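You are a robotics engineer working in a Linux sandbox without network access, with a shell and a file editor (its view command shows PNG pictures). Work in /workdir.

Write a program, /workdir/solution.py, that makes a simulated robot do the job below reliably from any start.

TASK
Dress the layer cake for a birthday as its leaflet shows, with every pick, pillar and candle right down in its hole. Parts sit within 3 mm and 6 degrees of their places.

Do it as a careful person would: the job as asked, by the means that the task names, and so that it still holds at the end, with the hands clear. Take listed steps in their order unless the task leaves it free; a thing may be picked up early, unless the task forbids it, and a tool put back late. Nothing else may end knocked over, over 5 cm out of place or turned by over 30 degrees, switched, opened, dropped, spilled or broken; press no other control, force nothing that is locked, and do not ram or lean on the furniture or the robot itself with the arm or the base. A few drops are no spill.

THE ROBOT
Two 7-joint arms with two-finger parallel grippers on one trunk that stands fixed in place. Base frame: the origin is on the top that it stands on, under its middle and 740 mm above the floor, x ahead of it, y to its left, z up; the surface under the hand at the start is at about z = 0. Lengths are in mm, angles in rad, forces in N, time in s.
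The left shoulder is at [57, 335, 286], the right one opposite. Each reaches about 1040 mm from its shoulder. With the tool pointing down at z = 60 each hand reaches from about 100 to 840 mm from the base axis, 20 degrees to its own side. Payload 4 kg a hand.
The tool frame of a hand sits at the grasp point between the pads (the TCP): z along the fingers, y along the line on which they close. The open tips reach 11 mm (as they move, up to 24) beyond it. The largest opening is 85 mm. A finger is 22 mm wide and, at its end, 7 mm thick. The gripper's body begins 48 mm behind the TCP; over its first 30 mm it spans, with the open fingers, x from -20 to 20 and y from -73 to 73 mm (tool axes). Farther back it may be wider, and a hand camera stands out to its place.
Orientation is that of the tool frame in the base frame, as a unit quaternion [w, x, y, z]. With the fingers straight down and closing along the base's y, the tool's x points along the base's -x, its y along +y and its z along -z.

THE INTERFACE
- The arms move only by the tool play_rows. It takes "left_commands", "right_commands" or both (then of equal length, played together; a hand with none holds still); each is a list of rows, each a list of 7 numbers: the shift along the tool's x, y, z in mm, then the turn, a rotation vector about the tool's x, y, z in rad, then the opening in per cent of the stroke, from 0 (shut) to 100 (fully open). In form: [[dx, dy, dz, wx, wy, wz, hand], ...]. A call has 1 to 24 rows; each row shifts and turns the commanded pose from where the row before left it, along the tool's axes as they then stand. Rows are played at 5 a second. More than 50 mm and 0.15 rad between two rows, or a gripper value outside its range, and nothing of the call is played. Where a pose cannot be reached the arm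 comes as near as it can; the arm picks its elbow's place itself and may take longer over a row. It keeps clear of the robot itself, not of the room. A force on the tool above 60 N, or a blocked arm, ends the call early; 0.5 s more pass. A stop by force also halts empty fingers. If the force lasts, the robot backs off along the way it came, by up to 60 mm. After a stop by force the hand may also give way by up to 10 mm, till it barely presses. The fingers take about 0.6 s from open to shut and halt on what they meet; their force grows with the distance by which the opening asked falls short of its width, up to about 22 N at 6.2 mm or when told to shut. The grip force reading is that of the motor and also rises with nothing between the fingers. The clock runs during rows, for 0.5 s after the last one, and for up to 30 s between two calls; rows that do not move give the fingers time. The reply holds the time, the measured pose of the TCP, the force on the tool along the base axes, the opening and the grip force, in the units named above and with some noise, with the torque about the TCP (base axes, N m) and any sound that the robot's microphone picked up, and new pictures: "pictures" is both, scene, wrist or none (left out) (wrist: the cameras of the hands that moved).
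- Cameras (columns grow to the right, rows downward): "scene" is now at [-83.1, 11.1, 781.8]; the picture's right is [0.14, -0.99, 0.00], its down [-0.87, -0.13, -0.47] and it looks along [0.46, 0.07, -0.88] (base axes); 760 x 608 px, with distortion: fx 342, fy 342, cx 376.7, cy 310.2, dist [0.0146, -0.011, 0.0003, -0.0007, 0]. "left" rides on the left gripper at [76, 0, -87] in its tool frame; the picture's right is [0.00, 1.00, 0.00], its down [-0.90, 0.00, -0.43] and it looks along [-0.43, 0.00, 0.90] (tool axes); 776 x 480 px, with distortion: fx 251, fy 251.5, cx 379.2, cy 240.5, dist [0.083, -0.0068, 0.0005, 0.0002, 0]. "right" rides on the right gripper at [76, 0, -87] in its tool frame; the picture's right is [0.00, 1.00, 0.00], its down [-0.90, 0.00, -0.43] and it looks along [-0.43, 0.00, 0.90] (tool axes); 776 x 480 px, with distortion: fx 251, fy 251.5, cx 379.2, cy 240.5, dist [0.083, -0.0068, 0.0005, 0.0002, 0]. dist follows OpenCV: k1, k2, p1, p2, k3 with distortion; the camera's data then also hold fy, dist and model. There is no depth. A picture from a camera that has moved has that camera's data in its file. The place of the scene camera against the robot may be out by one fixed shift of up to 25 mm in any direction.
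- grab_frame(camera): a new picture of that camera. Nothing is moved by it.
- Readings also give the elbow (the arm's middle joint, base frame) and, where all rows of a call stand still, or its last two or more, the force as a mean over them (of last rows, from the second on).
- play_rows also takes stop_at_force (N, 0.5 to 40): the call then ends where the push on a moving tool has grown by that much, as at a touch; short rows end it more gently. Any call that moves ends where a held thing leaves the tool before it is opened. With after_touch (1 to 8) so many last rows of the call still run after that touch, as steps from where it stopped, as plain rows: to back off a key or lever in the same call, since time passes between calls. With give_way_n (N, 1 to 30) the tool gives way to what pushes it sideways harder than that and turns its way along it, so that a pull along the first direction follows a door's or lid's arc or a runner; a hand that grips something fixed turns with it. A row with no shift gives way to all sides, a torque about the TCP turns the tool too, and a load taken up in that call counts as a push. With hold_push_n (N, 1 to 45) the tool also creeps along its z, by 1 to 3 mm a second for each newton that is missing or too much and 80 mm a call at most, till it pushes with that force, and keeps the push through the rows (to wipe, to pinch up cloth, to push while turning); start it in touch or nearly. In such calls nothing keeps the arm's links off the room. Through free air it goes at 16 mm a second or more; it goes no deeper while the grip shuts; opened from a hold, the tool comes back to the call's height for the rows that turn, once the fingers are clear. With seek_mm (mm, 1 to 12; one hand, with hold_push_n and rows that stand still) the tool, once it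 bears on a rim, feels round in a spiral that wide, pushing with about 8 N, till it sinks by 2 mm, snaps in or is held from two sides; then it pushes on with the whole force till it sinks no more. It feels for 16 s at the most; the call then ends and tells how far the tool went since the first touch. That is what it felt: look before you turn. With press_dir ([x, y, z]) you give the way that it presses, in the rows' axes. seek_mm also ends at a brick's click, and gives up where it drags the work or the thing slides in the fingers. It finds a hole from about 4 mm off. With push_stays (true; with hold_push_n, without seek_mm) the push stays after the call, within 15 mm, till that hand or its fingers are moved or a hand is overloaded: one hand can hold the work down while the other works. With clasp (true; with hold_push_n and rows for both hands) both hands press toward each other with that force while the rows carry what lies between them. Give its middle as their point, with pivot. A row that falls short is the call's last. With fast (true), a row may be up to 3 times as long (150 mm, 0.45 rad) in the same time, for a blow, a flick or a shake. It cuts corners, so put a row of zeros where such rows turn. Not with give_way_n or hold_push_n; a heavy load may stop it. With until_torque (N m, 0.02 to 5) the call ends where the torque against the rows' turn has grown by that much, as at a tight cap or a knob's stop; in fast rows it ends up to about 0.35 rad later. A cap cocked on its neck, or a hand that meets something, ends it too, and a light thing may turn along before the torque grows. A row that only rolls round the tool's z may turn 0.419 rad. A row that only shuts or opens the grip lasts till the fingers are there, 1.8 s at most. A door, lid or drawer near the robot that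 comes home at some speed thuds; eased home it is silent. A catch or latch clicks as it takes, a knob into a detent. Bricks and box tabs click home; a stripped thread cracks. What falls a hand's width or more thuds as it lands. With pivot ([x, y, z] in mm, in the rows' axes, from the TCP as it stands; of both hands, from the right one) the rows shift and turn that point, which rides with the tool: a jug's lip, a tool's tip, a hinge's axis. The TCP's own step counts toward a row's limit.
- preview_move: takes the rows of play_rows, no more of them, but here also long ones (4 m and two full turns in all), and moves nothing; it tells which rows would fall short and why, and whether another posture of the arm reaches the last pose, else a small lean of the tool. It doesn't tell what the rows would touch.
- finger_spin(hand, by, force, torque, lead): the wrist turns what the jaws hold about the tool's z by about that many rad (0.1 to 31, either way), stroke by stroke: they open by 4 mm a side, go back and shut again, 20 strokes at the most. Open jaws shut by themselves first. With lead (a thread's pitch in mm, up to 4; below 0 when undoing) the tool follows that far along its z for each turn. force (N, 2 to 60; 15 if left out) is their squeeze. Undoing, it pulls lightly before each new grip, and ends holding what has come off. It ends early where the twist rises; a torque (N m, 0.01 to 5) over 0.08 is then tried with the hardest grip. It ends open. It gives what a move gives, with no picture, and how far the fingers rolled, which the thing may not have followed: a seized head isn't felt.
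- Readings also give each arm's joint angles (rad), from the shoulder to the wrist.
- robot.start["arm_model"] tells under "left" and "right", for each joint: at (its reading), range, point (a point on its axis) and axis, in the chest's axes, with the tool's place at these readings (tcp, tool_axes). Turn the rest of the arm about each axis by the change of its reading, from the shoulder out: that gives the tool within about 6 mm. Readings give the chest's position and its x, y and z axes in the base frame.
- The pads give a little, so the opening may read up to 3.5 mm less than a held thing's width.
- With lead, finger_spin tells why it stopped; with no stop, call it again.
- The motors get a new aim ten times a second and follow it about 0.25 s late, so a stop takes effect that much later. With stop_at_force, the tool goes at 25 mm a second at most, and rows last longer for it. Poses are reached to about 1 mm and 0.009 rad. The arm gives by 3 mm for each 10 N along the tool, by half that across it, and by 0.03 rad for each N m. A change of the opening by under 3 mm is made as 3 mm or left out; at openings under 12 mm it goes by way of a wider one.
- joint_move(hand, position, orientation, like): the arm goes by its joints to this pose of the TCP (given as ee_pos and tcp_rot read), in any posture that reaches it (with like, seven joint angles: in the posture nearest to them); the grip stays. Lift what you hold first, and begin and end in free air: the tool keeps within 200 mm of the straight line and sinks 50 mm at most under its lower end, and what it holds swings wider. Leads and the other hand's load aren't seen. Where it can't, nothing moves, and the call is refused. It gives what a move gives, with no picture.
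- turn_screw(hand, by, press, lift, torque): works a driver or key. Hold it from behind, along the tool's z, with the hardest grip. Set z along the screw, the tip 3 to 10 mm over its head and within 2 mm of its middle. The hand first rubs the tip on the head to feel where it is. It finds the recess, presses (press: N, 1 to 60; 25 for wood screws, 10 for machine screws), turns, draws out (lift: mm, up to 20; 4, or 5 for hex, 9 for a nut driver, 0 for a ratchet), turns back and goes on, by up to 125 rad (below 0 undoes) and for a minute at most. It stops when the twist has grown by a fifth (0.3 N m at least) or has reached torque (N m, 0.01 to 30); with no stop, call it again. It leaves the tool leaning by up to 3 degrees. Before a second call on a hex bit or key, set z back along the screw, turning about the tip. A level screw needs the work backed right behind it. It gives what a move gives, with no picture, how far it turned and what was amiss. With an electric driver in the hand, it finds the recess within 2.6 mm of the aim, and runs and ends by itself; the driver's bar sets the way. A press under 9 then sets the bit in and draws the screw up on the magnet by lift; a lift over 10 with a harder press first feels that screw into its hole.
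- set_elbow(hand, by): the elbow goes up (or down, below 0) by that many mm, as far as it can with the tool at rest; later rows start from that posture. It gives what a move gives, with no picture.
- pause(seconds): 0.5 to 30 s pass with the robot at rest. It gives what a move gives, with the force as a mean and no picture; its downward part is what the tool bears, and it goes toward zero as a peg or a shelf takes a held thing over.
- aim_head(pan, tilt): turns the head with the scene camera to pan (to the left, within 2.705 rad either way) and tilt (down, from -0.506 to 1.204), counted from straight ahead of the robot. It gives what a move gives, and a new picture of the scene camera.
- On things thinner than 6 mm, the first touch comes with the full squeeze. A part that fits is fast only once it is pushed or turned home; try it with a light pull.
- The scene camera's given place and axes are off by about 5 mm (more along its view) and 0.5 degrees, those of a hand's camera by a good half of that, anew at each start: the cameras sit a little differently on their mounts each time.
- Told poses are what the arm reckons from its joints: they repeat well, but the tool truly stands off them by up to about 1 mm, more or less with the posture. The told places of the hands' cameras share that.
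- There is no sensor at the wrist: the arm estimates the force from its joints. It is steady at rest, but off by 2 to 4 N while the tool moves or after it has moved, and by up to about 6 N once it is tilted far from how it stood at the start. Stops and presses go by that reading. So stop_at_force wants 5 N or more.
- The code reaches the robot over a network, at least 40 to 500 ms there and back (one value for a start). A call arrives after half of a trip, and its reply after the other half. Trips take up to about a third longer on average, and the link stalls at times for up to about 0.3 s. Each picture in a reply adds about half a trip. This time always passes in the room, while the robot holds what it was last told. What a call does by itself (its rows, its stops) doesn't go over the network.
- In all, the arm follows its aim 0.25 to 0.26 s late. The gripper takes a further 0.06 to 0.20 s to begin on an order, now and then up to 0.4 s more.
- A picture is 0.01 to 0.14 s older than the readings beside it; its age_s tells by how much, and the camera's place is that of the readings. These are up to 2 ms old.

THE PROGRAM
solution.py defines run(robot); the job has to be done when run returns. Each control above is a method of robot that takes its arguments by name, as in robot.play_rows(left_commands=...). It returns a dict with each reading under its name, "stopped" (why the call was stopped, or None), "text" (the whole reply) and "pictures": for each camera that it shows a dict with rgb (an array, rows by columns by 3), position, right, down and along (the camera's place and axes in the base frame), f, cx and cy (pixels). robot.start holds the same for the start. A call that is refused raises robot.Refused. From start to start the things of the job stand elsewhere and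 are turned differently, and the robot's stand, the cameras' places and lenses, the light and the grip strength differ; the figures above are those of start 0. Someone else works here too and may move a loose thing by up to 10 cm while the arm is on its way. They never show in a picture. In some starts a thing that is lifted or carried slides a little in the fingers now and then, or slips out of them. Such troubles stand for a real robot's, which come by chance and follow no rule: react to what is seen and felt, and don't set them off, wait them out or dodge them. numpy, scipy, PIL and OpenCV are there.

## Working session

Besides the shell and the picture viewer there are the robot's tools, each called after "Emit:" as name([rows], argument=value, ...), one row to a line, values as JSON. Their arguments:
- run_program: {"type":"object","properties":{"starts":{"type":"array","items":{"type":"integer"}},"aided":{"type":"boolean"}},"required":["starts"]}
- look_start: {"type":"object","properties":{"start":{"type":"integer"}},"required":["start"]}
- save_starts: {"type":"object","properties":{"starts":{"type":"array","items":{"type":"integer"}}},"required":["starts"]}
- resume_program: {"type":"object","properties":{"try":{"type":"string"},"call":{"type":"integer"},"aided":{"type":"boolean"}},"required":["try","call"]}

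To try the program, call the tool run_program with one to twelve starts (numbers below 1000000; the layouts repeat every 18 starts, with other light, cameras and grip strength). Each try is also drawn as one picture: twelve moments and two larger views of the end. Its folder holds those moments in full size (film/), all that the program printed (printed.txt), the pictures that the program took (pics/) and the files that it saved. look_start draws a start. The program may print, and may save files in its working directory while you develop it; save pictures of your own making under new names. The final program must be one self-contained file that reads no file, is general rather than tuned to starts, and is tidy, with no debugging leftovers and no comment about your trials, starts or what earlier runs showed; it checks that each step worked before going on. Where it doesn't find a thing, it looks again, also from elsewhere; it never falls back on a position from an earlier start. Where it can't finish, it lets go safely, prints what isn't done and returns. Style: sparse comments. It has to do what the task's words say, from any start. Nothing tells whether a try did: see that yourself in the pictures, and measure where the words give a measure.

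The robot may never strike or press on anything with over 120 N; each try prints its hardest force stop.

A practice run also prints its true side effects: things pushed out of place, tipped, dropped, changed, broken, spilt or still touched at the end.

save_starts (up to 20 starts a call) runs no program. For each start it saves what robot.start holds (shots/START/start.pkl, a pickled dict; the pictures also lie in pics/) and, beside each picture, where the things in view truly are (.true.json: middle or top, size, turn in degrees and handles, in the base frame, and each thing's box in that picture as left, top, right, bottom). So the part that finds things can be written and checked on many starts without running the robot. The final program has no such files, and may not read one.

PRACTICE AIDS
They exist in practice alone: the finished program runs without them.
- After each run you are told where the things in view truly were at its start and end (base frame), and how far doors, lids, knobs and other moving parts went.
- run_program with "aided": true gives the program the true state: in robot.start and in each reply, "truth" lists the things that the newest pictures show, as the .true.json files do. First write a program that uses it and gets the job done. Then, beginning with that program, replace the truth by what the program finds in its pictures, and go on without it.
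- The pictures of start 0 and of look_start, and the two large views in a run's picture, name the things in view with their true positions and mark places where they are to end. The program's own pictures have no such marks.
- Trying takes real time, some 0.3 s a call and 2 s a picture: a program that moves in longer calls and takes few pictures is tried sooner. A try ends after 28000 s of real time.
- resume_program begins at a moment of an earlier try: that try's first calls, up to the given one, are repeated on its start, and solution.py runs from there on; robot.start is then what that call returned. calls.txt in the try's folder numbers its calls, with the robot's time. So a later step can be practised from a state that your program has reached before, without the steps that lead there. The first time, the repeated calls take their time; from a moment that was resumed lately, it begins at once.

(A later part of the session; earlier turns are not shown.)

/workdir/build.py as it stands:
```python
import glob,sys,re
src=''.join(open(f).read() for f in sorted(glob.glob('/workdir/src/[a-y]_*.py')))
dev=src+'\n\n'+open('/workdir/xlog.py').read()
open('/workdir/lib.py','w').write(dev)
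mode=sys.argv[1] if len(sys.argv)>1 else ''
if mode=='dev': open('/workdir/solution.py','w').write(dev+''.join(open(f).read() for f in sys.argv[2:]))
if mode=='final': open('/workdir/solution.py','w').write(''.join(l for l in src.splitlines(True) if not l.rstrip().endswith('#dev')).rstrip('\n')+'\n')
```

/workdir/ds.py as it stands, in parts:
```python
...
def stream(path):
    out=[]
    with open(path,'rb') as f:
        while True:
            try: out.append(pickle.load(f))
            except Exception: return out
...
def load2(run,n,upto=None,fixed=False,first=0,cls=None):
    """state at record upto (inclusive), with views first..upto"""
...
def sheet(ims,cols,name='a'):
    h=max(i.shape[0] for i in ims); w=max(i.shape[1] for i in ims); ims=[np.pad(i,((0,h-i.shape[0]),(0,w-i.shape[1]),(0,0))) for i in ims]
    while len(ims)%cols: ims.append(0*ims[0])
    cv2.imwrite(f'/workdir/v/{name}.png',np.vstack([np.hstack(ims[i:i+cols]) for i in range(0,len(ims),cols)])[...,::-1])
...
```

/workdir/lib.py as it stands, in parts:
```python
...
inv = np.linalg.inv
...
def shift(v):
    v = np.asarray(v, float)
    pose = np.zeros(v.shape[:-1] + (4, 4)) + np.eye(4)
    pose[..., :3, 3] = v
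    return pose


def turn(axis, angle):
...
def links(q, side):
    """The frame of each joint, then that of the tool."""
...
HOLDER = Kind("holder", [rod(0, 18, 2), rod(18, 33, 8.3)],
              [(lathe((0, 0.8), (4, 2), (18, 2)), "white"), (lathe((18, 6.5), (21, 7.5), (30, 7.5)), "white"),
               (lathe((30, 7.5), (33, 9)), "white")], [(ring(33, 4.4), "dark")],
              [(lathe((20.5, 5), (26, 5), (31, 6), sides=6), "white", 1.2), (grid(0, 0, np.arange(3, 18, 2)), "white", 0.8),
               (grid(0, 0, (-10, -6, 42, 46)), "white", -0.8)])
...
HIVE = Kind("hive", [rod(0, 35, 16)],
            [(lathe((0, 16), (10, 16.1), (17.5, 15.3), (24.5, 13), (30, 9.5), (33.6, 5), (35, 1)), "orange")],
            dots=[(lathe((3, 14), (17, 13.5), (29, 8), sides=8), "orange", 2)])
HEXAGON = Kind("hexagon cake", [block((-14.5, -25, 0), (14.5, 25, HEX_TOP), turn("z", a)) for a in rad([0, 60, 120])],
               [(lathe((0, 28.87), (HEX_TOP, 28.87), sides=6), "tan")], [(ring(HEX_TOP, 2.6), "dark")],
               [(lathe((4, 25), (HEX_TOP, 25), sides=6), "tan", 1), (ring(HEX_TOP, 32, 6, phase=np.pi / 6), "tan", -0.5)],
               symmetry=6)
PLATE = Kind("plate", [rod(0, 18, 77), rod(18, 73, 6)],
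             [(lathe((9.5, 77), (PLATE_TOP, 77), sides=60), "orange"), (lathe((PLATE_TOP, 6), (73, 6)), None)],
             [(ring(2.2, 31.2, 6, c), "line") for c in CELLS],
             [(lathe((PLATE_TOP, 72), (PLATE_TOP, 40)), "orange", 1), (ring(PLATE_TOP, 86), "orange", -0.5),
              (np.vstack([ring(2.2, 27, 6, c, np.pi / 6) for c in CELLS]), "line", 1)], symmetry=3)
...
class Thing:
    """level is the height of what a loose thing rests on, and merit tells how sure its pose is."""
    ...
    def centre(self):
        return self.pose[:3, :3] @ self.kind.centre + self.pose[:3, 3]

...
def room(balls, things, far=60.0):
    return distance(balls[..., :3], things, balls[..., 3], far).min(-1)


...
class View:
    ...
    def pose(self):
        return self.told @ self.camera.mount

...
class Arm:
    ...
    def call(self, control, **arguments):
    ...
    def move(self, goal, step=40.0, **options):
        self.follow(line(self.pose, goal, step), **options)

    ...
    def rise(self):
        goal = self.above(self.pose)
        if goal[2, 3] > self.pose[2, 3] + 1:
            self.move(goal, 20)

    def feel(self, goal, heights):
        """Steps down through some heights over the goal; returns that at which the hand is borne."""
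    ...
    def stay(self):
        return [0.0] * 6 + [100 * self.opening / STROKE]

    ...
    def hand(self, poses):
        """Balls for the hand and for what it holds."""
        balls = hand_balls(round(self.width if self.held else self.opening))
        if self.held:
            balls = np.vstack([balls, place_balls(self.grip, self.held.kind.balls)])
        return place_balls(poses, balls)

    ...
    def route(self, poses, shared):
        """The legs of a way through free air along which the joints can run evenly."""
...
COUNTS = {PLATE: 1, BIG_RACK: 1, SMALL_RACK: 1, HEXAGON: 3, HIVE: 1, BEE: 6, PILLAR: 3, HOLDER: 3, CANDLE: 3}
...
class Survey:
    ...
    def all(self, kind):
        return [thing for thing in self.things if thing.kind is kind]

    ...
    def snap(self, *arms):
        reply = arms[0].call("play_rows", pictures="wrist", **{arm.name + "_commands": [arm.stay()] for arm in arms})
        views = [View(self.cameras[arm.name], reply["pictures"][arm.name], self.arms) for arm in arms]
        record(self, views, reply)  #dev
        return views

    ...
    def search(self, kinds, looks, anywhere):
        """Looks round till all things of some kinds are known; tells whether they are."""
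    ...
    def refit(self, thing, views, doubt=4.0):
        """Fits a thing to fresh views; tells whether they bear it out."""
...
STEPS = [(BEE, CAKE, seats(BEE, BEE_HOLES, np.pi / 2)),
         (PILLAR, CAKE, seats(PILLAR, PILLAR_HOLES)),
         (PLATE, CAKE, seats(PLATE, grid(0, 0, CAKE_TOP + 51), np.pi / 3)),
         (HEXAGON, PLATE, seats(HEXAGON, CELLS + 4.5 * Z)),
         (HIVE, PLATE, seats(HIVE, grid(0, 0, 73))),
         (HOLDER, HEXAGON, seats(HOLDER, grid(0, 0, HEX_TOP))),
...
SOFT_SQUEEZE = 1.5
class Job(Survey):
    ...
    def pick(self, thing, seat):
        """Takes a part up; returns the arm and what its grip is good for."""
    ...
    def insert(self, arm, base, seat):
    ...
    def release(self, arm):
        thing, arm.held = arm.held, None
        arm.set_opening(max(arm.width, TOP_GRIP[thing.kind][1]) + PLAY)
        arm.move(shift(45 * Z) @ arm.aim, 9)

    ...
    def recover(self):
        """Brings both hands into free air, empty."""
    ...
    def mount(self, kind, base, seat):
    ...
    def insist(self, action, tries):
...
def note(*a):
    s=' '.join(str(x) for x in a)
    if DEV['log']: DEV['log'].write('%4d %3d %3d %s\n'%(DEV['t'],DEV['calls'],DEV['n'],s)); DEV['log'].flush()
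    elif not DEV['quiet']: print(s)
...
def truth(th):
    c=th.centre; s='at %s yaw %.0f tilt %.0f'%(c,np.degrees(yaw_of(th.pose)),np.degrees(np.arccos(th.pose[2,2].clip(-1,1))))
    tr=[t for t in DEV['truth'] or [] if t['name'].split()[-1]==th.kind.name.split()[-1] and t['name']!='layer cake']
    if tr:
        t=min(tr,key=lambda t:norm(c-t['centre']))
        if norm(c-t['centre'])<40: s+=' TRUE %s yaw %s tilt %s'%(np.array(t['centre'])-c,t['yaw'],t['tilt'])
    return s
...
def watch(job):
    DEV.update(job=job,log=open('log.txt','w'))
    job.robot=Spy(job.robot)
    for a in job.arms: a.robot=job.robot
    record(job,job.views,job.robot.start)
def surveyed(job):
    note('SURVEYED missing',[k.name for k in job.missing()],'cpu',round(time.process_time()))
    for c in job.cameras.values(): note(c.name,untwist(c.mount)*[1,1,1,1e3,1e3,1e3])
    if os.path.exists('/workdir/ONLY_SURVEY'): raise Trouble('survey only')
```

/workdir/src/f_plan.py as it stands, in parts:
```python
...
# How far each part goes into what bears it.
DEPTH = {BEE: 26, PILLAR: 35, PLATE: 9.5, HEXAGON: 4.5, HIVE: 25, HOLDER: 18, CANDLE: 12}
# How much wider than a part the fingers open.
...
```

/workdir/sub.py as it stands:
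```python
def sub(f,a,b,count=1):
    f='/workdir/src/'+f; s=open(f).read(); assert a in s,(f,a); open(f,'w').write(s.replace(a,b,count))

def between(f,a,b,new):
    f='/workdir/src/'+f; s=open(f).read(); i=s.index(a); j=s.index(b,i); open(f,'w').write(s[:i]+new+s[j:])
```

```bash
cd /workdir; cat > t/k1.py <<'E'
import sys; sys.path.insert(0,'/workdir')
from ds import *
D=stream('/workdir/runs/013_start90/views.pkl')
S=load2('013',90,upto=181,first=170)
ims=[]
for i,v in zip(range(170,182),S.views):
    print(i,v.camera.name,D[i]['t'],[ (a['pose'][:3,3].round(),a['pose'][:3,2].round(2)) for a in D[i]['arms']])
    if v.camera.name=='scene': ims.append(cv2.resize(v.raw[100:500,130:630],None,fx=1,fy=1))
sheet(ims,3)
E
python t/k1.py; grep -n "^ 8[5-9]\|^ 9[0-2]" runs/013_start90/log.txt | cut -c1-200
```

```text
170 scene 862.5 [(array([-198.,  551.,  338.]), array([ 0.  , -0.01, -1.  ])), (array([ 355., -160.,  129.]), array([-0.01, -0.21, -0.98]))]
171 left 880.4 [(array([ 145., -269.,  128.]), array([-0.62, -0.03, -0.78])), (array([ 380., -445.,  338.]), array([-0.01,  0.  , -1.  ]))]
172 scene 880.4 [(array([ 145., -269.,  128.]), array([-0.62, -0.03, -0.78])), (array([ 380., -445.,  338.]), array([-0.01,  0.  , -1.  ]))]
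173 right 892.3 [(array([500., 330., 228.]), array([-0.  , -0.01, -1.  ])), (array([132., 178., 132.]), array([-0.3 ,  0.22, -0.93]))]
174 scene 892.3 [(array([500., 330., 228.]), array([-0.  , -0.01, -1.  ])), (array([132., 178., 132.]), array([-0.3 ,  0.22, -0.93]))]
175 left 903.6 [(array([  90., -140.,  128.]), array([ 0.22,  0.04, -0.98])), (array([ 501., -329.,  228.]), array([-0.,  0., -1.]))]
176 scene 903.6 [(array([  90., -140.,  128.]), array([ 0.22,  0.04, -0.98])), (array([ 501., -329.,  228.]), array([-0.,  0., -1.]))]
177 right 909.8 [(array([  90., -140.,  128.]), array([ 0.22,  0.04, -0.98])), (array([ 386., -456.,  127.]), array([-0.04, -0.22, -0.97]))]
178 scene 909.8 [(array([  90., -140.,  128.]), array([ 0.22,  0.04, -0.98])), (array([ 386., -456.,  127.]), array([-0.04, -0.22, -0.97]))]
179 right 922.6 [(array([  90., -140.,  128.]), array([ 0.22,  0.04, -0.98])), (array([ -16., -436.,  125.]), array([ 0.67,  0.39, -0.63]))]
180 scene 922.6 [(array([  90., -140.,  128.]), array([ 0.22,  0.04, -0.98])), (array([ -16., -436.,  125.]), array([ 0.67,  0.39, -0.63]))]
181 right 932.2 [(array([  90., -140.,  128.]), array([ 0.22,  0.04, -0.98])), (array([ 580., -247.,  128.]), array([-0.04,  0.22, -0.98]))]
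240: 851 582 167   cake 0.42 0.42 [ 1.6  0.1 -0.1] 0.5 
241: 851 582 167   anew holder [ 244. -297.    9.] 0.50 -> 0.49 d [ 0.1 -0.1  0.4] [ 0.3  1.2 -0.1]
242: 851 582 167   anew holder [ 202. -346.    9.] 0.49 -> 0.56 d [-0.3  0.  -0.5] [ 2.2  1.3 -0.2]
243: 851 582 167   anew holder [ 410. -283.    8.] 0.45 -> 0.46 d [ 0. -0. -0.] [-0.9 -0.1 -0. ]
244: 851 582 167   explore [ 367. -243.    8.] ['hive']
245: 858 585 169   cake 0.43 0.43 [ 1.7  0.2 -0.1] 0.5 
246: 858 585 169   anew holder [ 245. -297.   10.] 0.49 -> 0.57 d [-0.4  0.3 -1. ] [-0.1 -1.7  0.1]
247: 858 585 169   anew holder [ 202. -346.    9.] 0.56 -> 0.54 d [-0.1  0.  -0.2] [ 0.1 -0.2 -0. ]
248: 858 585 169   anew holder [ 410. -283.    8.] 0.46 -> 0.59 d [-0.7  0.6 -0.3] [1.  0.4 0.1]
249: 858 585 169   explore [ 355. -126.    8.] ['hive']
250: 862 588 171   cake 0.43 0.43 [ 1.7  0.2 -0.1] 0.5 
251: 862 588 171   anew holder [ 244. -297.    9.] 0.57 -> 0.57 d [-0.2  0.1 -0.4] [ 0.1  0.8 -0. ]
252: 862 588 171   explore [ 121. -294.    8.] ['hive']
253: 880 593 173   cake 0.43 0.43 [ 1.9  0.4 -0. ] 0.5 
254: 880 593 173   explore [ 61. 255.   8.] ['hive']
255: 892 597 175   cake 0.43 0.43 [ 2.   0.4 -0. ] 0.4 
256: 892 597 175   anew bee [176. 101.   7.] 0.61 -> 0.72 d [-0.1  0.  -0.1] [1.  2.  0.1]
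257: 892 597 175   anew bee [ 56. 135.   8.] 0.65 -> 0.68 d [-0.   0.1 -0. ] [ 0.3 -6.3  0.2]
258: 892 597 175   explore [  64. -108.    8.] ['hive']
259: 903 601 177   cake 0.39 0.18 [ 2.3 -0.7 -0. ] -0.1 
260: 903 601 177   explore [ 352. -432.    8.] ['hive']
261: 909 604 179   cake 0.40 0.17 [ 2.4 -0.7 -0. ] -0.1 
262: 909 604 179   explore [  28. -411.    8.] ['hive']
263: 922 610 181   cake 0.39 0.20 [ 2.3 -0.8 -0. ] -0.2 
264: 922 610 181   explore [ 547. -273.    8.] ['hive']
```

View /workdir/v/a.png

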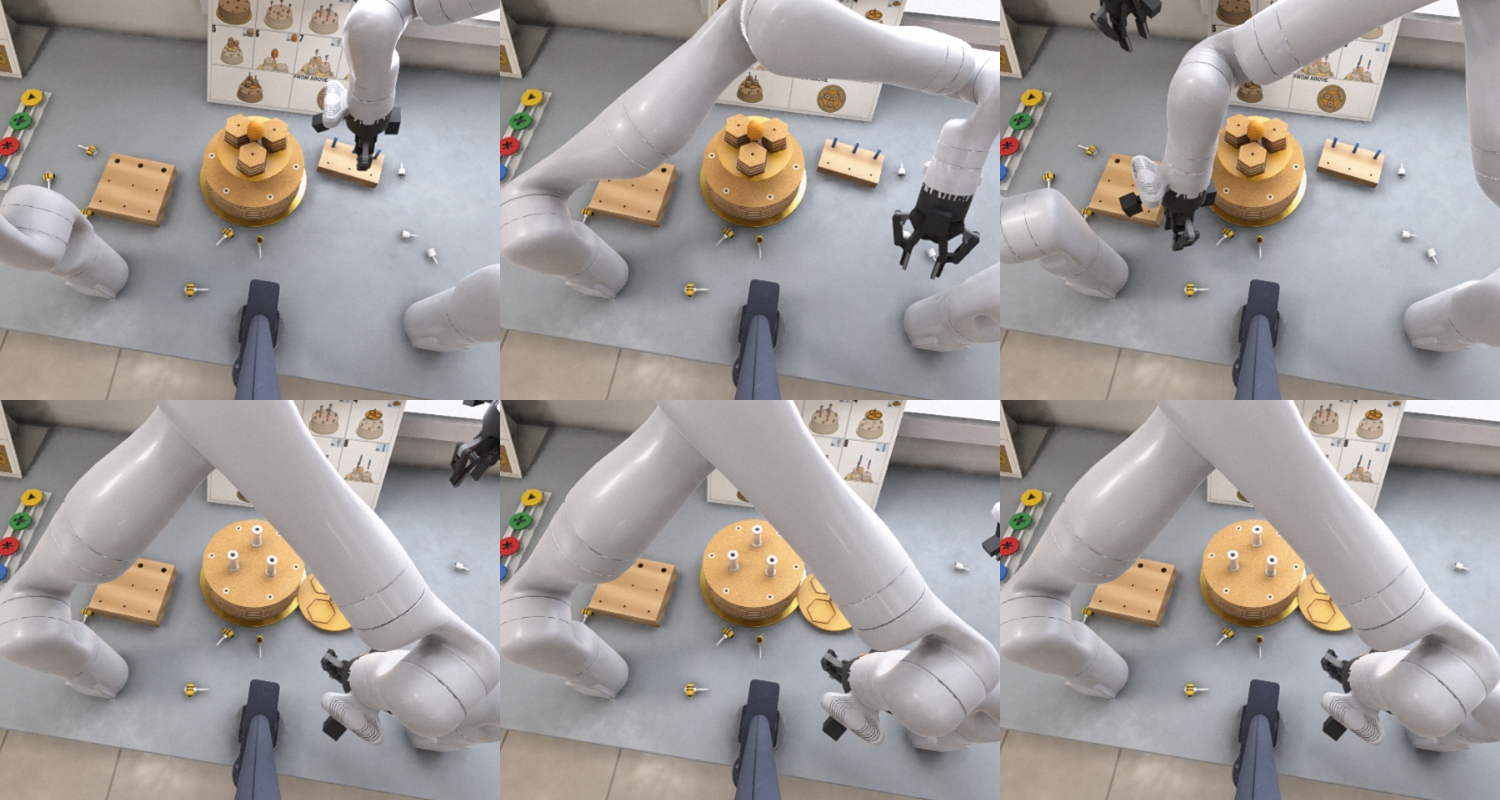

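```bash
cd /workdir; cat fake.py dry.py; cat > t/k2.py <<'E'
import sys; sys.path.insert(0,'/workdir')
from ds import *
D=stream('/workdir/runs/013_start90/views.pkl')
S=load2('013',90,upto=174,first=174)
for a in S.arms: a.aim=a.pose; a.opening=a.width
print([(t.kind.name,t.centre.round().tolist()) for t in S.things])
L,R=S.arms
goalR=D[175]['arms'][1]['pose']; goalL=D[175]['arms'][0]['pose']
plate=S.all(PLATE)[0]; hive=Thing(HIVE,plate.pose@shift(58*Z)); top=[plate]+S.all(HEXAGON)
for a,g in((R,goalR),(L,goalL)):
    legs=a.route(g[None],True); path=np.vstack(legs); tools=links(path,a.side)[-1]
    print(a.name,len(legs),len(path),a.width)
    for q,t in zip(path,tools):
        h=a.hand(t); print(t[:3,3].round(),t[:3,2].round(2),'hive %.0f top %.0f'%(room(h,[hive]),room(h,top)))
    a.q=path[-1]; a.pose=tools[-1]
E
python t/k2.py
```

```text
import numpy as np,pickle
from scipy.spatial.transform import Rotation
import lib
class Fake:
    class Refused(Exception): pass
    def __init__(s,start=0):
        s.start=pickle.load(open(f'/workdir/shots/{start}/start.pkl','rb')); s.t=0; s.n={}
        s.q={k:np.array(s.start[k+'_joint angles']) for k in('left','right')}; s.w={'left':85,'right':85}
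    def rep(s):
        o=dict(stopped=None,time=s.t,text='',pictures=s.start['pictures'])
        for k,sd in(('left',1),('right',-1)):
            T=lib.links(s.q[k],sd)[-1]; o[k+'_ee_pos']=T[:3,3]; o[k+'_tcp_rot']=np.roll(Rotation.from_matrix(T[:3,:3]).as_quat(),1); o[k+'_joint angles']=s.q[k]; o[k+'_gripper_width']=s.w[k]; o[k+'_ft_force']=[0,0,0]
        return o
    def play_rows(s,left_commands=None,right_commands=None,**kw):
        for k,sd,rows in(('left',1,left_commands),('right',-1,right_commands)):
            if rows:
                T=lib.links(s.q[k],sd)[-1]
                for r in rows:
                    assert np.linalg.norm(r[:3])<=50 and np.linalg.norm(r[3:6])<=.15,r
                    T=T@lib.twist(np.array(r[:6])); s.q[k]=lib.pull(s.q[k],sd,T); s.w[k]=r[6]*.85
                s.t+=.5+.2*len(rows)
        s.n['rows']=s.n.get('rows',0)+1
        return s.rep()
    def joint_move(s,hand,position,orientation,like): s.t+=1+2.9*np.abs(s.q[hand]-like).max(); s.q[hand]=np.array(like); s.n['jm']=s.n.get('jm',0)+1; return s.rep()
    def pause(s,seconds): s.t+=seconds; return s.rep()
    def grab_frame(s,camera): s.n['pic']=s.n.get('pic',0)+1; return s.rep()
import lib,fake,time,sys
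from ds import *
def dry(S,n,steps=None,verbose=False):
    F=fake.Fake(n%18); J=Job(F); J.things[:]=S.things; J.cake,J.leaflet,J.table=S.cake,S.leaflet,S.table
    for k in J.cameras: vars(J.cameras[k]).update(vars(S.cameras[k]))
    rep=F.rep
    def rep2():
        o=rep()
        for a in J.arms:
            if F.w[a.name]<1:
                T=links(F.q[a.name],a.side)[-1]; p=(T@[0,0,18,1])[:3]; t=min((t for t in J.things if t.kind in TOP_GRIP),key=lambda t:distance(p,[t]))
                if not a.held: a.w0=max(4,2*min(t.kind.solids,key=lambda s:s.distance(p[None],t.pose)[0]).half[0]) if t.kind in(BEE,HOLDER,PILLAR) and a.opening_before<26 and a.opening_before!=25 else TOP_GRIP[t.kind][1]
                o[a.name+'_gripper_width']=a.opening_before-(18 if a.other.held and not a.held and a.opening_before>26 else 9) if not a.held else a.width
            else: a.opening_before=round(F.w[a.name])
        return o
    F.rep=rep2
    def snap(*arms):
        out=[]
        for a in arms:
            T=a.pose@CAMERA_IN_HAND; p=dict(F.start['pictures'][a.name],position=T[:3,3],along=T[:3,2],right=T[:3,0]); out.append(View(J.cameras[a.name],p,J.arms))
        return out
    J.snap=snap; J.refit=lambda *a:True; J.fit_grip=lambda *a:None; J.check_hold=lambda a:None
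    J.sight=lambda arm,base,seat: nearest(arm.held,base.pose@seat)@inv(arm.grip)
    J.search=lambda *a:None
    Arm.feel=lambda s,goal,h: s.play(goal[None]) if len(h) and h[-1]<0 else None
    log=[]; lib.note=lambda *a: (log.append(' '.join(map(str,a))), verbose and print(log[-1]))
    for kind,bearer,poses in steps or STEPS:
        for base in J.all(bearer):
            for seat in poses:
                t,c=F.t,time.process_time()
                try: J.insist(lambda:J.mount(kind,base,seat),3)
                except Trouble as e: log.append('FAIL %s %s'%(kind.name,e)); verbose and print(log[-1])
                if verbose: print('   t %.0f cpu %.1f'%(F.t-t,time.process_time()-c),F.n)
    return log,F
[('trunk', [-29.0, 0.0, 327.0]), ('head', [-130.0, 0.0, 750.0]), ('cake', [335.0, 60.0, 39.0]), ('leaflet', [1042.0, 8.0, 945.0]), ('next work place', [379.0, 1563.0, 140.0]), ('rack', [254.0, 318.0, 20.0]), ('plate', [335.0, 59.0, 157.0]), ('hexagon cake', [354.0, 23.0, 152.0]), ('hexagon cake', [355.0, 93.0, 152.0]), ('hexagon cake', [294.0, 59.0, 151.0]), ('rack', [403.0, -162.0, 14.0]), ('bee', [176.0, 101.0, 7.0]), ('bee', [169.0, 22.0, 9.0]), ('pillar', [312.0, 20.0, 86.0]), ('candle', [418.0, -218.0, 35.0]), ('candle', [436.0, -118.0, 35.0]), ('candle', [427.0, -168.0, 35.0]), ('pillar', [381.0, 60.0, 86.0]), ('bee', [350.0, 469.0, 8.0]), ('bee', [175.0, 412.0, 6.0]), ('bee', [251.0, 522.0, 23.0]), ('pillar', [311.0, 100.0, 86.0]), ('holder', [244.0, -297.0, 8.0]), ('holder', [202.0, -346.0, 8.0]), ('bee', [56.0, 135.0, 8.0]), ('holder', [409.0, -282.0, 8.0])]
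right 3 20 41.1
[134. 179. 166.] [-0.3   0.22 -0.93] hive 60 top 60
[133. 177. 201.] [-0.3   0.22 -0.93] hive 60 top 60
[174. 166. 206.] [-0.27  0.23 -0.94] hive 60 top 60
[215. 151. 210.] [-0.23  0.23 -0.94] hive 60 top 60
[253. 132. 215.] [-0.2   0.23 -0.95] hive 58 top 52
[290. 110. 220.] [-0.17  0.23 -0.96] hive 24 top 29
[325.  85. 225.] [-0.14  0.22 -0.97] hive 6 top 18
[358.  57. 230.] [-0.12  0.21 -0.97] hive -4 top 16
[388.  26. 236.] [-0.09  0.2  -0.98] hive 14 top 35
[415.  -7. 242.] [-0.07  0.18 -0.98] hive 56 top 54
[438. -42. 248.] [-0.05  0.16 -0.99] hive 60 top 60
[459. -80. 254.] [-0.03  0.14 -0.99] hive 60 top 60
[ 476. -119.  261.] [-0.02  0.12 -0.99] hive 60 top 60
[ 489. -160.  268.] [-0.01  0.1  -1.  ] hive 60 top 60
[ 498. -202.  275.] [ 0.    0.07 -1.  ] hive 60 top 60
[ 503. -244.  282.] [ 0.    0.05 -1.  ] hive 60 top 60
[ 504. -286.  290.] [ 0.    0.02 -1.  ] hive 60 top 60
[ 501. -329.  298.] [-0.  0. -1.] hive 60 top 60
[ 503. -329.  263.] [-0. -0. -1.] hive 60 top 60
[ 501. -329.  228.] [-0.  0. -1.] hive 60 top 60
left 2 18 41.1
[498. 289. 225.] [-0.01  0.01 -1.  ] hive 60 top 60
[493. 246. 222.] [-0.01  0.03 -1.  ] hive 60 top 60
[484. 205. 220.] [-0.01  0.05 -1.  ] hive 60 top 60
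[470. 164. 217.] [-0.01  0.06 -1.  ] hive 60 top 60
[454. 125. 215.] [-0.    0.08 -1.  ] hive 60 top 60
[434.  88. 213.] [ 0.01  0.09 -1.  ] hive 60 top 39
[410.  52. 211.] [ 0.03  0.11 -0.99] hive 36 top 26
[384.  19. 209.] [ 0.05  0.11 -0.99] hive 17 top 17
[354. -12. 207.] [ 0.07  0.12 -0.99] hive 23 top 17
[322. -40. 206.] [ 0.09  0.12 -0.99] hive 43 top 21
[288. -65. 204.] [ 0.11  0.11 -0.99] hive 60 top 54
[251. -87. 203.] [ 0.14  0.11 -0.98] hive 60 top 60
[ 213. -106.  201.] [ 0.16  0.09 -0.98] hive 60 top 60
[ 173. -121.  200.] [ 0.18  0.08 -0.98] hive 60 top 60
[ 132. -133.  199.] [ 0.2   0.06 -0.98] hive 60 top 60
[  90. -140.  198.] [ 0.22  0.04 -0.98] hive 60 top 60
[  91. -142.  163.] [ 0.22  0.04 -0.98] hive 60 top 60
[  90. -140.  128.] [ 0.22  0.04 -0.98] hive 60 top 60
```

```bash
cd /workdir; python - <<'E'
from sub import *
sub('f_plan.py','HIVE: 25, HOLDER','HIVE: 15, HOLDER')
E
cat > x4.py <<'E'
def press_home(self,arm,goal,depth):
    level=arm.feel(goal,np.arange(depth+3.2,-9,-0.8)); self.snap(arm,arm.other)
    return level is None or level<depth-3
Job.press_home=press_home
def run(robot):
    job=Job(robot); watch(job)
    job.insist(job.get_bearings,4); job.insist(lambda: job.search(COUNTS,14,False),3); surveyed(job)
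    for thing,asks in zip(job.all(HEXAGON),[(51,50,49.5,49,48.5,48),(49,48,47.5,47),(47,46,45,43,0)]):
        def setop(s,w,orig=Arm.set_opening):
            if w!=50-SOFT_SQUEEZE: return orig(s,w)
            for a in asks:
                orig(s,59); s.opening=a
                r=s.call('play_rows',**{s.name+'_commands':[s.stay()]*2}); r2=s.call('pause',seconds=1)
                note('ASK',a,r[s.name+'_gripper_width'],r[s.name+'_grip_force'],r2[s.name+'_gripper_width'],r2[s.name+'_grip_force'],r['stopped'])
        o=Arm.set_opening; Arm.set_opening=setop
        try:
            note('== hex',truth(thing),asks); home=thing.pose
            arm,use=job.pick(thing,thing.pose); Arm.set_opening=o
            r=arm.call('pause',seconds=1); job.snap(arm); note('held',arm.width,r[arm.name+'_grip_force'],arm.force,truth(thing))
            p=arm.pose; arm.move(shift([0,0,100])@p@turn('z',.3)); arm.move(p); job.snap(arm); note('shaken',arm.width,truth(thing))
            goal=home@inv(arm.grip); arm.move(shift(10*Z)@goal,10); arm.feel(goal,np.arange(4,-4,-.8)); job.release(arm); arm.rise(); job.refit(thing,job.snap(arm)); note('down',truth(thing))
        except Trouble as e: note('!!',e); Arm.set_opening=o; job.recover()
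    try:
        for kind,bearer,poses in STEPS[5:]:
            for base in [b for b in job.all(bearer) if b.placed or bearer is HEXAGON][:2]:
                for seat in poses: job.insist(lambda: job.mount(kind,base,seat),3)
    except Trouble as e: note('gave up',e)
E
python build.py dev x4.py; grep -n "hexagon" runs/013_start90/log.txt | grep -v cand | head -30 | cut -c1-180
```

```text
139: 502 353  87 == hexagon cake at [144.6 -92.7  17.8] yaw 36 tilt 0 TRUE [ 1.4 -0.3  0.2] yaw -114.0 tilt 0
140: 506 355  88   refit hexagon cake match 0.77 n 114 vote 0.82 shown 1.00 d [ 0.7 -0.2 -0.2] [0.  0.  0.2]
142: 510 358  89   refit hexagon cake match 0.77 n 107 vote 0.85 shown 1.00 d [ 0.5 -0.1 -0.2] [0.  0.  0.3]
143: 513 360  90   refit hexagon cake match 0.83 n 120 vote 0.69 shown 1.00 d [ 0.   0.5 -0. ] [-0.  -0.  -0.2]
148: 537 374  96   grip hexagon cake match 0.49 (0.49) n 195 d [-0.6  0.9  1.8] [ 0.5  0.1 -0.3]
151: 541 377  99   grip hexagon cake match 0.52 (0.52) n 197 d [-0.4 -0.   0.6] [-0.2  0.1 -0.4]
155: 562 399 103   refit hexagon cake match 0.49 n 168 vote 0.44 shown 1.00 d [-1.9  0.3  0.2] [-0.   0.  -1.6]
158: 562 400 104 == hexagon cake at [ 162.8 -218.8   17.9] yaw 60 tilt 0 TRUE [ 1.2 -1.2  0.1] yaw 29.0 tilt 0
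159: 570 403 105   refit hexagon cake match 0.76 n 115 vote 0.74 shown 1.00 d [ 0.3 -0.6 -0.3] [ 0.   0.  -1.3]
161: 583 408 106   refit hexagon cake match 0.70 n 107 vote -0.20 shown 1.00 d [ 0.8  0.  -0.2] [0. 0. 0.]
162: 586 410 107   refit hexagon cake match 0.81 n 120 vote 0.62 shown 1.00 d [-0.1 -0.1 -0.2] [ 0.   0.  -0.1]
167: 620 425 113   grip hexagon cake match 0.41 (0.41) n 184 d [ 0.  -0.8  1.5] [ 0.1 -3.1  3.7]
170: 624 428 116   grip hexagon cake match 0.41 (0.41) n 183 d [-0.1 -0.3  0.5] [ 0.5 -1.9  0.8]
174: 644 449 120   refit hexagon cake match 0.66 n 163 vote 0.65 shown 1.00 d [-1.4 -2.5  0.2] [ 0.  -0.   1.7]
177: 644 450 121 == hexagon cake at [ 261.4 -117.5   17.4] yaw 44 tilt 0 TRUE [ 0.6 -1.5  0.6] yaw -102.0 tilt 0
179: 658 454 122   refit hexagon cake match 0.79 n 107 vote 0.82 shown 1.00 d [-0.7 -1.2 -0.2] [-0.   0.   3.5]
180: 661 456 123   refit hexagon cake match 0.83 n 120 vote 0.64 shown 1.00 d [-0.1 -0.2 -0.3] [-0.   0.   0.2]
185: 689 470 129   grip hexagon cake match 0.42 (0.37) n 202 d [ 3.  -0.3  7.7] [  2.4 -10.1  -1.8]
188: 693 473 132   grip hexagon cake match 0.41 (0.32) n 191 d [-3.8  0.9  5.9] [ 1.  -0.6  2.2]
191: 696 476 135   grip hexagon cake match 0.41 (0.36) n 191 d [-4.  -0.6  3.6] [ 1.5 -0.7  0.2]
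195: 718 499 139   refit hexagon cake match 0.73 n 164 vote 0.41 shown 1.00 d [ 0.7 -0.5 -0.3] [-0.   0.  -1.5]
```

Emit:
run_program(starts=[0,3,10], aided=true)

```text
start 0: the program ran to its end; ended at 551 s after 336 calls; force stops 0; side effects: party cell broken; picture: runs/014_start0/film.png
truly, at the start (base frame, mm): layer cake middle [335.0, 60.0, 39.0], turned -90.0 degrees; cake pillar middle [281.0, 478.0, 11.0], turned -116.0 degrees; cake pillar middle [307.0, 314.0, 50.0], turned -94.0 degrees; cake pillar middle [387.0, 270.0, 11.0], turned 38.0 degrees; honeycomb plate middle [560.0, 385.0, 37.0], turned -119.0 degrees; hexagon cake middle [262.0, -119.0, 18.0], turned -102.0 degrees; candle holder middle [244.0, -297.0, 8.0], turned 180.0 degrees; birthday candle middle [436.0, -116.0, 36.0], turned -100.0 degrees; hexagon cake middle [146.0, -93.0, 18.0], turned -114.0 degrees; candle holder middle [409.0, -283.0, 8.0], turned -93.0 degrees; birthday candle middle [427.0, -166.0, 36.0], turned -100.0 degrees; hexagon cake middle [164.0, -220.0, 18.0], turned 29.0 degrees; candle holder middle [202.0, -346.0, 8.0], turned 116.0 degrees; birthday candle middle [418.0, -215.0, 36.0], turned -100.0 degrees; sugar bee middle [175.0, 102.0, 8.0], turned -122.0 degrees; sugar bee middle [248.0, 524.0, 8.0], turned -68.0 degrees
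truly, at the end (base frame, mm): layer cake middle [335.0, 60.0, 39.0], turned -90.0 degrees; cake pillar middle [281.0, 478.0, 11.0], turned -116.0 degrees; cake pillar middle [307.0, 314.0, 50.0], turned -94.0 degrees; cake pillar middle [387.0, 270.0, 11.0], turned 38.0 degrees; honeycomb plate middle [560.0, 385.0, 37.0], turned -119.0 degrees; hexagon cake middle [262.0, -120.0, 18.0], turned -102.0 degrees; candle holder middle [294.0, -322.0, 7.0], turned 165.0 degrees; birthday candle middle [436.0, -116.0, 36.0], turned -100.0 degrees; hexagon cake middle [146.0, -98.0, 18.0], turned -114.0 degrees; candle holder middle [146.0, -97.0, 35.0], turned 118.0 degrees; birthday candle middle [427.0, -166.0, 36.0], turned -100.0 degrees; hexagon cake middle [164.0, -221.0, 18.0], turned 30.0 degrees; candle holder middle [293.0, -186.0, 7.0], turned -87.0 degrees; birthday candle middle [418.0, -215.0, 36.0], turned -100.0 degrees; sugar bee middle [175.0, 102.0, 8.0], turned -122.0 degrees; sugar bee middle [248.0, 524.0, 8.0], turned -68.0 degrees

start 3: the program ran to its end; ended at 785 s after 443 calls; force stops 0; side effects: party cell broken; picture: runs/014_start3/film.png
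truly, at the start (base frame, mm): layer cake middle [321.0, -16.0, 39.0], turned -95.0 degrees; cake pillar middle [401.0, 340.0, 11.0], turned 175.0 degrees; cake pillar middle [357.0, 215.0, 50.0], turned -90.0 degrees; cake pillar middle [357.0, 160.0, 50.0], turned -90.0 degrees; honeycomb plate middle [518.0, 272.0, 37.0], turned -89.0 degrees; hexagon cake middle [248.0, -206.0, 18.0], turned -76.0 degrees; candle holder middle [164.0, -276.0, 8.0], turned -25.0 degrees; birthday candle middle [370.0, -225.0, 36.0], turned -69.0 degrees; hexagon cake middle [252.0, -289.0, 18.0], turned -69.0 degrees; candle holder middle [368.0, -412.0, 8.0], turned -171.0 degrees; birthday candle middle [389.0, -271.0, 36.0], turned -69.0 degrees; hexagon cake middle [257.0, -428.0, 18.0], turned 6.0 degrees; candle holder middle [463.0, -324.0, 8.0], turned 110.0 degrees; birthday candle middle [407.0, -318.0, 36.0], turned -69.0 degrees; sugar bee middle [141.0, 77.0, 8.0], turned -126.0 degrees; sugar bee middle [305.0, 335.0, 8.0], turned 98.0 degrees
truly, at the end (base frame, mm): layer cake middle [321.0, -16.0, 39.0], turned -95.0 degrees; cake pillar middle [357.0, 215.0, 50.0], turned -90.0 degrees; cake pillar middle [357.0, 160.0, 50.0], turned -90.0 degrees; honeycomb plate middle [518.0, 272.0, 37.0], turned -89.0 degrees; hexagon cake middle [248.0, -207.0, 18.0], turned -76.0 degrees; candle holder middle [250.0, -289.0, 35.0], turned 61.0 degrees; birthday candle middle [247.0, -206.0, 69.0], turned -104.0 degrees; hexagon cake middle [250.0, -290.0, 18.0], turned -70.0 degrees; candle holder middle [247.0, -207.0, 35.0], turned 21.0 degrees; birthday candle middle [251.0, -289.0, 69.0], turned -95.0 degrees; hexagon cake middle [257.0, -432.0, 18.0], turned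 6.0 degrees; candle holder middle [526.0, -292.0, 7.0], turned 19.0 degrees; birthday candle middle [407.0, -317.0, 36.0], turned -68.0 degrees; sugar bee middle [141.0, 77.0, 8.0], turned -126.0 degrees; sugar bee middle [141.0, 189.0, 8.0], turned 161.0 degrees; sugar bee middle [162.0, 295.0, 8.0], turned -87.0 degrees

start 10: the program ran to its end; ended at 899 s after 523 calls; force stops 0; side effects: none; picture: runs/014_start10/film.png
truly, at the start (base frame, mm): layer cake middle [287.0, 15.0, 39.0], turned -91.0 degrees; cake pillar middle [372.0, 436.0, 11.0], turned 35.0 degrees; cake pillar middle [329.0, 248.0, 50.0], turned -91.0 degrees; cake pillar middle [328.0, 193.0, 50.0], turned -91.0 degrees; honeycomb plate middle [551.0, 305.0, 37.0], turned 97.0 degrees; hexagon cake middle [75.0, -138.0, 18.0], turned -172.0 degrees; candle holder middle [447.0, -108.0, 8.0], turned -145.0 degrees; birthday candle middle [380.0, -182.0, 36.0], turned -106.0 degrees; hexagon cake middle [205.0, -233.0, 18.0], turned -65.0 degrees; candle holder middle [444.0, -239.0, 8.0], turned 83.0 degrees; birthday candle middle [366.0, -231.0, 36.0], turned -106.0 degrees; hexagon cake middle [195.0, -358.0, 18.0], turned 123.0 degrees; candle holder middle [120.0, -224.0, 8.0], turned 136.0 degrees; birthday candle middle [353.0, -279.0, 36.0], turned -106.0 degrees; sugar bee middle [260.0, 352.0, 8.0], turned 85.0 degrees; sugar bee middle [191.0, 275.0, 23.0], turned 71.0 degrees
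truly, at the end (base frame, mm): layer cake middle [287.0, 15.0, 39.0], turned -91.0 degrees; cake pillar middle [372.0, 436.0, 11.0], turned 35.0 degrees; cake pillar middle [329.0, 248.0, 50.0], turned -91.0 degrees; cake pillar middle [328.0, 193.0, 50.0], turned -91.0 degrees; hexagon cake middle [75.0, -141.0, 18.0], turned -171.0 degrees; candle holder middle [75.0, -140.0, 35.0], turned -26.0 degrees; birthday candle middle [177.0, -178.0, 4.0], turned -134.0 degrees; hexagon cake middle [203.0, -228.0, 18.0], turned -65.0 degrees; candle holder middle [203.0, -227.0, 35.0], turned -84.0 degrees; birthday candle middle [92.0, -267.0, 4.0], turned 6.0 degrees; hexagon cake middle [131.0, -416.0, 18.0], turned 124.0 degrees; candle holder middle [256.0, -392.0, 7.0], turned -152.0 degrees; birthday candle middle [75.0, -141.0, 69.0], turned -149.0 degrees; sugar bee middle [260.0, 352.0, 8.0], turned 85.0 degrees; sugar bee middle [191.0, 275.0, 23.0], turned 71.0 degrees; sugar bee middle [455.0, 129.0, 9.0], turned -42.0 degrees
```

```bash
cd /workdir; for n in 0 3 10; do echo "#### $n"; grep -n "ASK\|== hex\|held\|shaken\|down at\|closed 4\|STOP\|!!" runs/014_start$n/log.txt | cut -d: -f2- | cut -c1-190; cat runs/014_start$n/printed.txt | tail -3; done
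```

```text
#### 0
  90  40  23 == hex at [145.1 -93.5  17.8] yaw 36 tilt 0 TRUE [0.9 0.5 0.2] yaw -114.0 tilt 0 (51, 50, 49.5, 49, 48.5, 48)
 111  52  26 ASK 51 50.9 0.0 50.9 0.1 None
 115  55  26 ASK 50 49.9 0.2 49.9 0.3 None
 119  58  26 ASK 49.5 49.9 0.3 49.9 0.0 None
 123  61  26 ASK 49 49.6 0.4 49.6 0.7 None
 127  64  26 ASK 48.5 49.3 1.3 48.6 0.9 None
 131  67  26 ASK 48 48.3 1.0 48.3 1.0 None
 131  67  26   closed 48.3 [ 1.3 -0.4 -0.4] [-0.4  0.2  0.7] at [145.1 -92.1  16.5] yaw 36 tilt 0 TRUE [ 0.9 -0.9  1.5] yaw -114.0 tilt 0
 138  72  28 held 48.3 0.1 [-0.1  0.2 -0.7] at [146.2 -92.7 131.7] yaw 36 tilt 0 TRUE [-0.2 -1.3  1.3] yaw -114.0 tilt 0
 141  75  29 shaken 48.3 at [147.  -93.4 131.9] yaw 36 tilt 0 TRUE [ 0.  -1.6  1.1] yaw -114.0 tilt 0
 151  85  29 STOP play_rows stopped in row 1 (left hand): the held thing left the tool; the commanded pose is now the measured one
 151  85  29    felt -2.3999999999999986 [-0.5 -0.5  0.4  0.5 -0.3 -0.3 -0.4  1.4] [-0.5 -0.4  1.6] [ 0. -0.  0.] stopped in row 1 (left hand): the held thing left the tool; the commanded po
 157  89  30 down at [145.6 -94.7  15.6] yaw 36 tilt 0 TRUE [ 0.4 -1.3  2.4] yaw -114.0 tilt 0
 157  89  30 == hex at [ 163.7 -219.2   18. ] yaw 0 tilt 0 TRUE [ 0.3 -0.8  0. ] yaw 29.0 tilt 0 (49, 48, 47.5, 47)
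 175 102  33 ASK 49 49.9 0.8 49.9 0.9 None
 179 105  33 ASK 48 48.3 0.7 48.3 0.8 None
 183 108  33 ASK 47.5 48.0 1.4 48.0 1.2 None
 187 111  33 ASK 47 47.7 1.1 47.4 0.9 None
 187 111  33   closed 47.4 [-0.4 -0.   0.4] [-0.2 -0.2  1.2] at [ 163.2 -219.2   16.8] yaw -1 tilt 0 TRUE [ 0.8 -0.8  1.2] yaw 29.0 tilt 0
 195 116  35 held 47.4 0.3 [-0.3 -0.3 -0.7] at [ 163.4 -219.4  281.8] yaw -1 tilt 0 TRUE [ 0.6 -1.6  1.2] yaw 29.0 tilt 0
 199 119  36 shaken 47.4 at [ 163.4 -219.   281.1] yaw -1 tilt 0 TRUE [ 0.6 -1.   1.9] yaw 29.0 tilt 0
 220 135  37 down at [ 162.8 -219.4   16.5] yaw -1 tilt 0 TRUE [ 1.2 -1.6  1.5] yaw 30.0 tilt 0
 220 135  37 == hex at [ 261.7 -118.4   17.3] yaw 47 tilt 0 TRUE [ 0.3 -0.6  0.7] yaw -102.0 tilt 0 (47, 46, 45, 43, 0)
 236 145  39 ASK 47 46.7 0.6 46.7 1.3 None
 239 147  39 STOP play_rows stopped in row 2 (left hand): the held thing left the tool; the commanded pose is now the measured one
 240 148  39 ASK 46 47.4 1.0 46.7 1.2 stopped in row 2 (left hand): the held thing left the tool; the commanded pose is now the measured one
 244 151  39 ASK 45 45.4 1.6 45.4 1.3 None
 248 154  39 ASK 43 44.2 2.4 44.5 2.8 None
 253 157  39 ASK 0 30.7 17.5 25.6 19.8 None
 255 158  39 !! the fingers missed the hexagon cake
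 275 171  43 !!  the fingers missed the holder
 418 269  69 !!  the holder can't be brought to its place
 473 296  76 !!  the holder can't be brought to its place
 541 330  85 !!  the holder can't be brought to its place
#### 3
  91  39  23 == hex at [ 247.8 -207.7   17.5] yaw 14 tilt 0 TRUE [0.2 1.7 0.5] yaw -76.0 tilt 0 (51, 50, 49.5, 49, 48.5, 48)
 122  52  26 ASK 51 51.5 0.1 51.5 0.0 None
 126  55  26 ASK 50 50.3 0.1 50.3 0.1 None
 131  58  26 ASK 49.5 49.9 0.9 49.9 1.2 None
 136  61  26 ASK 49 49.1 1.6 49.1 1.7 None
 141  64  26 ASK 48.5 49.1 0.9 49.1 0.7 None
 145  67  26 ASK 48 48.4 1.0 48.8 0.7 None
 145  67  26   closed 48.8 [-0.7  0.7  0.1] [0.2 1.1 1.7] at [ 248.1 -207.5   16.8] yaw 14 tilt 0 TRUE [-0.1  1.5  1.2] yaw -76.0 tilt 0
 153  72  28 held 48.4 1.2 [ 0.1  0.6 -2.5] at [ 248.9 -207.8  131.8] yaw 14 tilt 0 TRUE [-0.9  0.8  0.2] yaw -76.0 tilt 0
 158  75  29 shaken 48.4 at [ 249.2 -208.   132. ] yaw 14 tilt 0 TRUE [-1.2  1.  -1. ] yaw -76.0 tilt 0
 169  84  29 STOP play_rows stopped in row 1 (left hand): the held thing left the tool; the commanded pose is now the measured one
 169  84  29    felt -1.5999999999999988 [0.9 0.8 2.7 2.9 3.1 2.6 2.3] [-2.  -0.5  2.4] [0. 0. 0.] stopped in row 1 (left hand): the held thing left the tool; the commanded pose is now the m
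 175  88  30 down at [ 247.3 -208.6   16.4] yaw 14 tilt 0 TRUE [0.7 0.6 1.6] yaw -76.0 tilt 0
 175  88  30 == hex at [ 252.9 -289.    17.5] yaw 21 tilt 0 TRUE [-0.9 -0.   0.5] yaw -69.0 tilt 0 (49, 48, 47.5, 47)
 204 102  33 ASK 49 49.5 0.6 49.5 0.6 None
 209 105  33 ASK 48 46.8 0.6 46.8 1.5 None
 214 108  33 ASK 47.5 48.0 0.8 48.0 1.2 None
 218 111  33 ASK 47 47.2 1.2 47.2 1.3 None
 218 111  33   closed 47.2 [ 0.1 -0.4 -0.5] [-0.6  0.1 -0.4] at [ 250.8 -289.3   16.6] yaw 22 tilt 0 TRUE [0.2 0.3 1.4] yaw -69.0 tilt 0
 226 116  35 held 47.2 1.3 [-1.   0.4 -1.9] at [ 250.5 -290.2  130.8] yaw 22 tilt 0 TRUE [ 0.5  0.2 -2.8] yaw -69.0 tilt 0
 230 119  36 shaken 47.2 at [ 250.4 -290.8  130.4] yaw 21 tilt 0 TRUE [-0.4 -0.2 -2.4] yaw -69.0 tilt 0
 239 125  36 STOP play_rows stopped in row 1 (left hand): the held thing left the tool; the commanded pose is now the measured one
 239 125  36    felt 0.8000000000000007 [-0.2  1.5  1.3  1.3] [0.4 0.6 1.4] [-0. -0.  0.] stopped in row 1 (left hand): the held thing left the tool; the commanded pose is now the measured o
 246 129  37 down at [ 252.2 -290.4   17.4] yaw 22 tilt 0 TRUE [0.8 0.4 0.6] yaw -69.0 tilt 0
 246 129  37 == hex at [ 258.1 -430.5   18. ] yaw 35 tilt 0 TRUE [-1.1  2.5  0. ] yaw 6.0 tilt 0 (47, 46, 45, 43, 0)
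 272 142  40 STOP play_rows stopped in row 2 (left hand): the held thing left the tool; the commanded pose is now the measured one
 274 143  40 ASK 47 47.2 0.0 47.2 1.3 stopped in row 2 (left hand): the held thing left the tool; the commanded pose is now the measured one
 279 146  40 ASK 46 44.9 1.2 44.9 2.5 None
 284 149  40 ASK 45 45.2 1.1 45.2 1.3 None
 288 152  40 ASK 43 43.7 2.0 43.7 2.5 None
 293 155  40 ASK 0 20.3 43.1 17.9 43.5 None
 295 156  40 !! the fingers missed the hexagon cake
 356 183  48 !!  the holder can't be brought to its place
 506 267  66 STOP play_rows stopped in row 4 (right hand): the held thing left the tool; the commanded pose is now the measured one
 506 267  66 !!  the right arm did not get there: stopped in row 4 (right hand): the held thing left the tool; the commanded pose is now the measured one
#### 10
 173  71  37 == hex at [  73.9 -137.9   17.9] yaw 39 tilt 0 TRUE [ 1.1 -0.1  0.1] yaw -172.0 tilt 0 (51, 50, 49.5, 49, 48.5, 48)
 203  84  40 ASK 51 51.2 0.0 51.2 0.0 None
 207  87  40 ASK 50 50.4 0.0 50.4 0.1 None
 212  90  40 ASK 49.5 49.6 0.9 49.6 1.2 None
 216  93  40 ASK 49 50.0 0.6 50.0 0.7 None
 221  96  40 ASK 48.5 49.2 1.4 49.2 0.9 None
 225  99  40 ASK 48 48.8 1.6 48.4 0.4 None
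 225  99  40   closed 48.4 [-0.4 -1.3 -0.7] [ 0.1 -1.2 -0.2] at [  74.9 -138.8   16.4] yaw 38 tilt 0 TRUE [-0.9 -0.2  1.6] yaw -172.0 tilt 0
 233 104  42 held 48.4 0.9 [-0.3 -0.4 -1.3] at [  74.3 -140.5  131.7] yaw 38 tilt 0 TRUE [-0.3  0.5  1.3] yaw -172.0 tilt 0
 237 107  43 shaken 48.4 at [  74.2 -140.8  132.5] yaw 38 tilt 0 TRUE [-0.2 -0.2  0.5] yaw -172.0 tilt 0
 255 122  44 down at [  73.6 -139.1   15.8] yaw 38 tilt 0 TRUE [-0.6  0.1  2.2] yaw -171.0 tilt 0
 255 122  44 == hex at [ 204.2 -232.1   17.6] yaw 25 tilt 0 TRUE [ 0.8 -0.9  0.4] yaw -65.0 tilt 0 (49, 48, 47.5, 47)
 289 136  47 ASK 49 50.0 1.1 50.0 1.0 None
 294 139  47 ASK 48 48.0 1.3 48.0 0.8 None
 298 142  47 ASK 47.5 46.4 1.8 46.4 1.5 None
 302 144  47 STOP play_rows stopped in row 2 (left hand): the held thing left the tool; the commanded pose is now the measured one
 304 145  47 ASK 47 47.2 1.5 47.2 1.3 stopped in row 2 (left hand): the held thing left the tool; the commanded pose is now the measured one
 304 145  47   closed 47.2 [-0.6 -1.1 -1.3] [-1.5 -0.7  0.1] at [ 205.3 -232.7   16.6] yaw 25 tilt 0 TRUE [-0.3 -1.3  1.4] yaw -65.0 tilt 0
 312 150  49 held 47.2 1.1 [-0.2  0.1 -0.6] at [ 205.3 -235.1  262.7] yaw 25 tilt 0 TRUE [-0.3  0.1  1.3] yaw -65.0 tilt 0
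 316 153  50 shaken 47.2 at [ 205.2 -235.2  264.1] yaw 25 tilt 0 TRUE [-0.2  0.2  1.9] yaw -65.0 tilt 0
 339 168  51 down at [ 203.9 -231.6   15.7] yaw 25 tilt 0 TRUE [ 1.1 -0.4  2.3] yaw -65.0 tilt 0
 339 168  51 == hex at [ 193.5 -357.5   18. ] yaw 32 tilt 0 TRUE [ 1.5 -0.5  0. ] yaw 123.0 tilt 0 (47, 46, 45, 43, 0)
 358 178  54 !! the hexagon cake is not where it was
 400 201  58   closed 4.0 [ 0.6 -0.1  0.1] [-1.8  0.1 -0.1] at [ 118.7 -224.8    8.1] yaw -41 tilt 90 TRUE [ 1.3  0.8 -0.1] yaw 136.0 tilt 90
 424 213  62 !!  the holder can't be brought to its place
 460 231  66   closed 4.0 [-0.4 -0.6  0.2] [-1.  -0.7 -0.8] at [ 446.5 -108.1    7.7] yaw -143 tilt 90 TRUE [-0.5  0.1  0.3] yaw -146.0 tilt 90
 572 303  80   closed 4.0 [-0.5  0.2 -0.3] [-0.3  0.5  0.8] at [ 443.3 -238.9    7.6] yaw 175 tilt 94 TRUE [ 0.7 -0.1  0.4] yaw 83.0 tilt 90
 819 471 115 !!  the candle is not in its place
 839 483 120 !!  the candle can't be gripped where it is
 898 522 133 !!  the candle is not in its place
```

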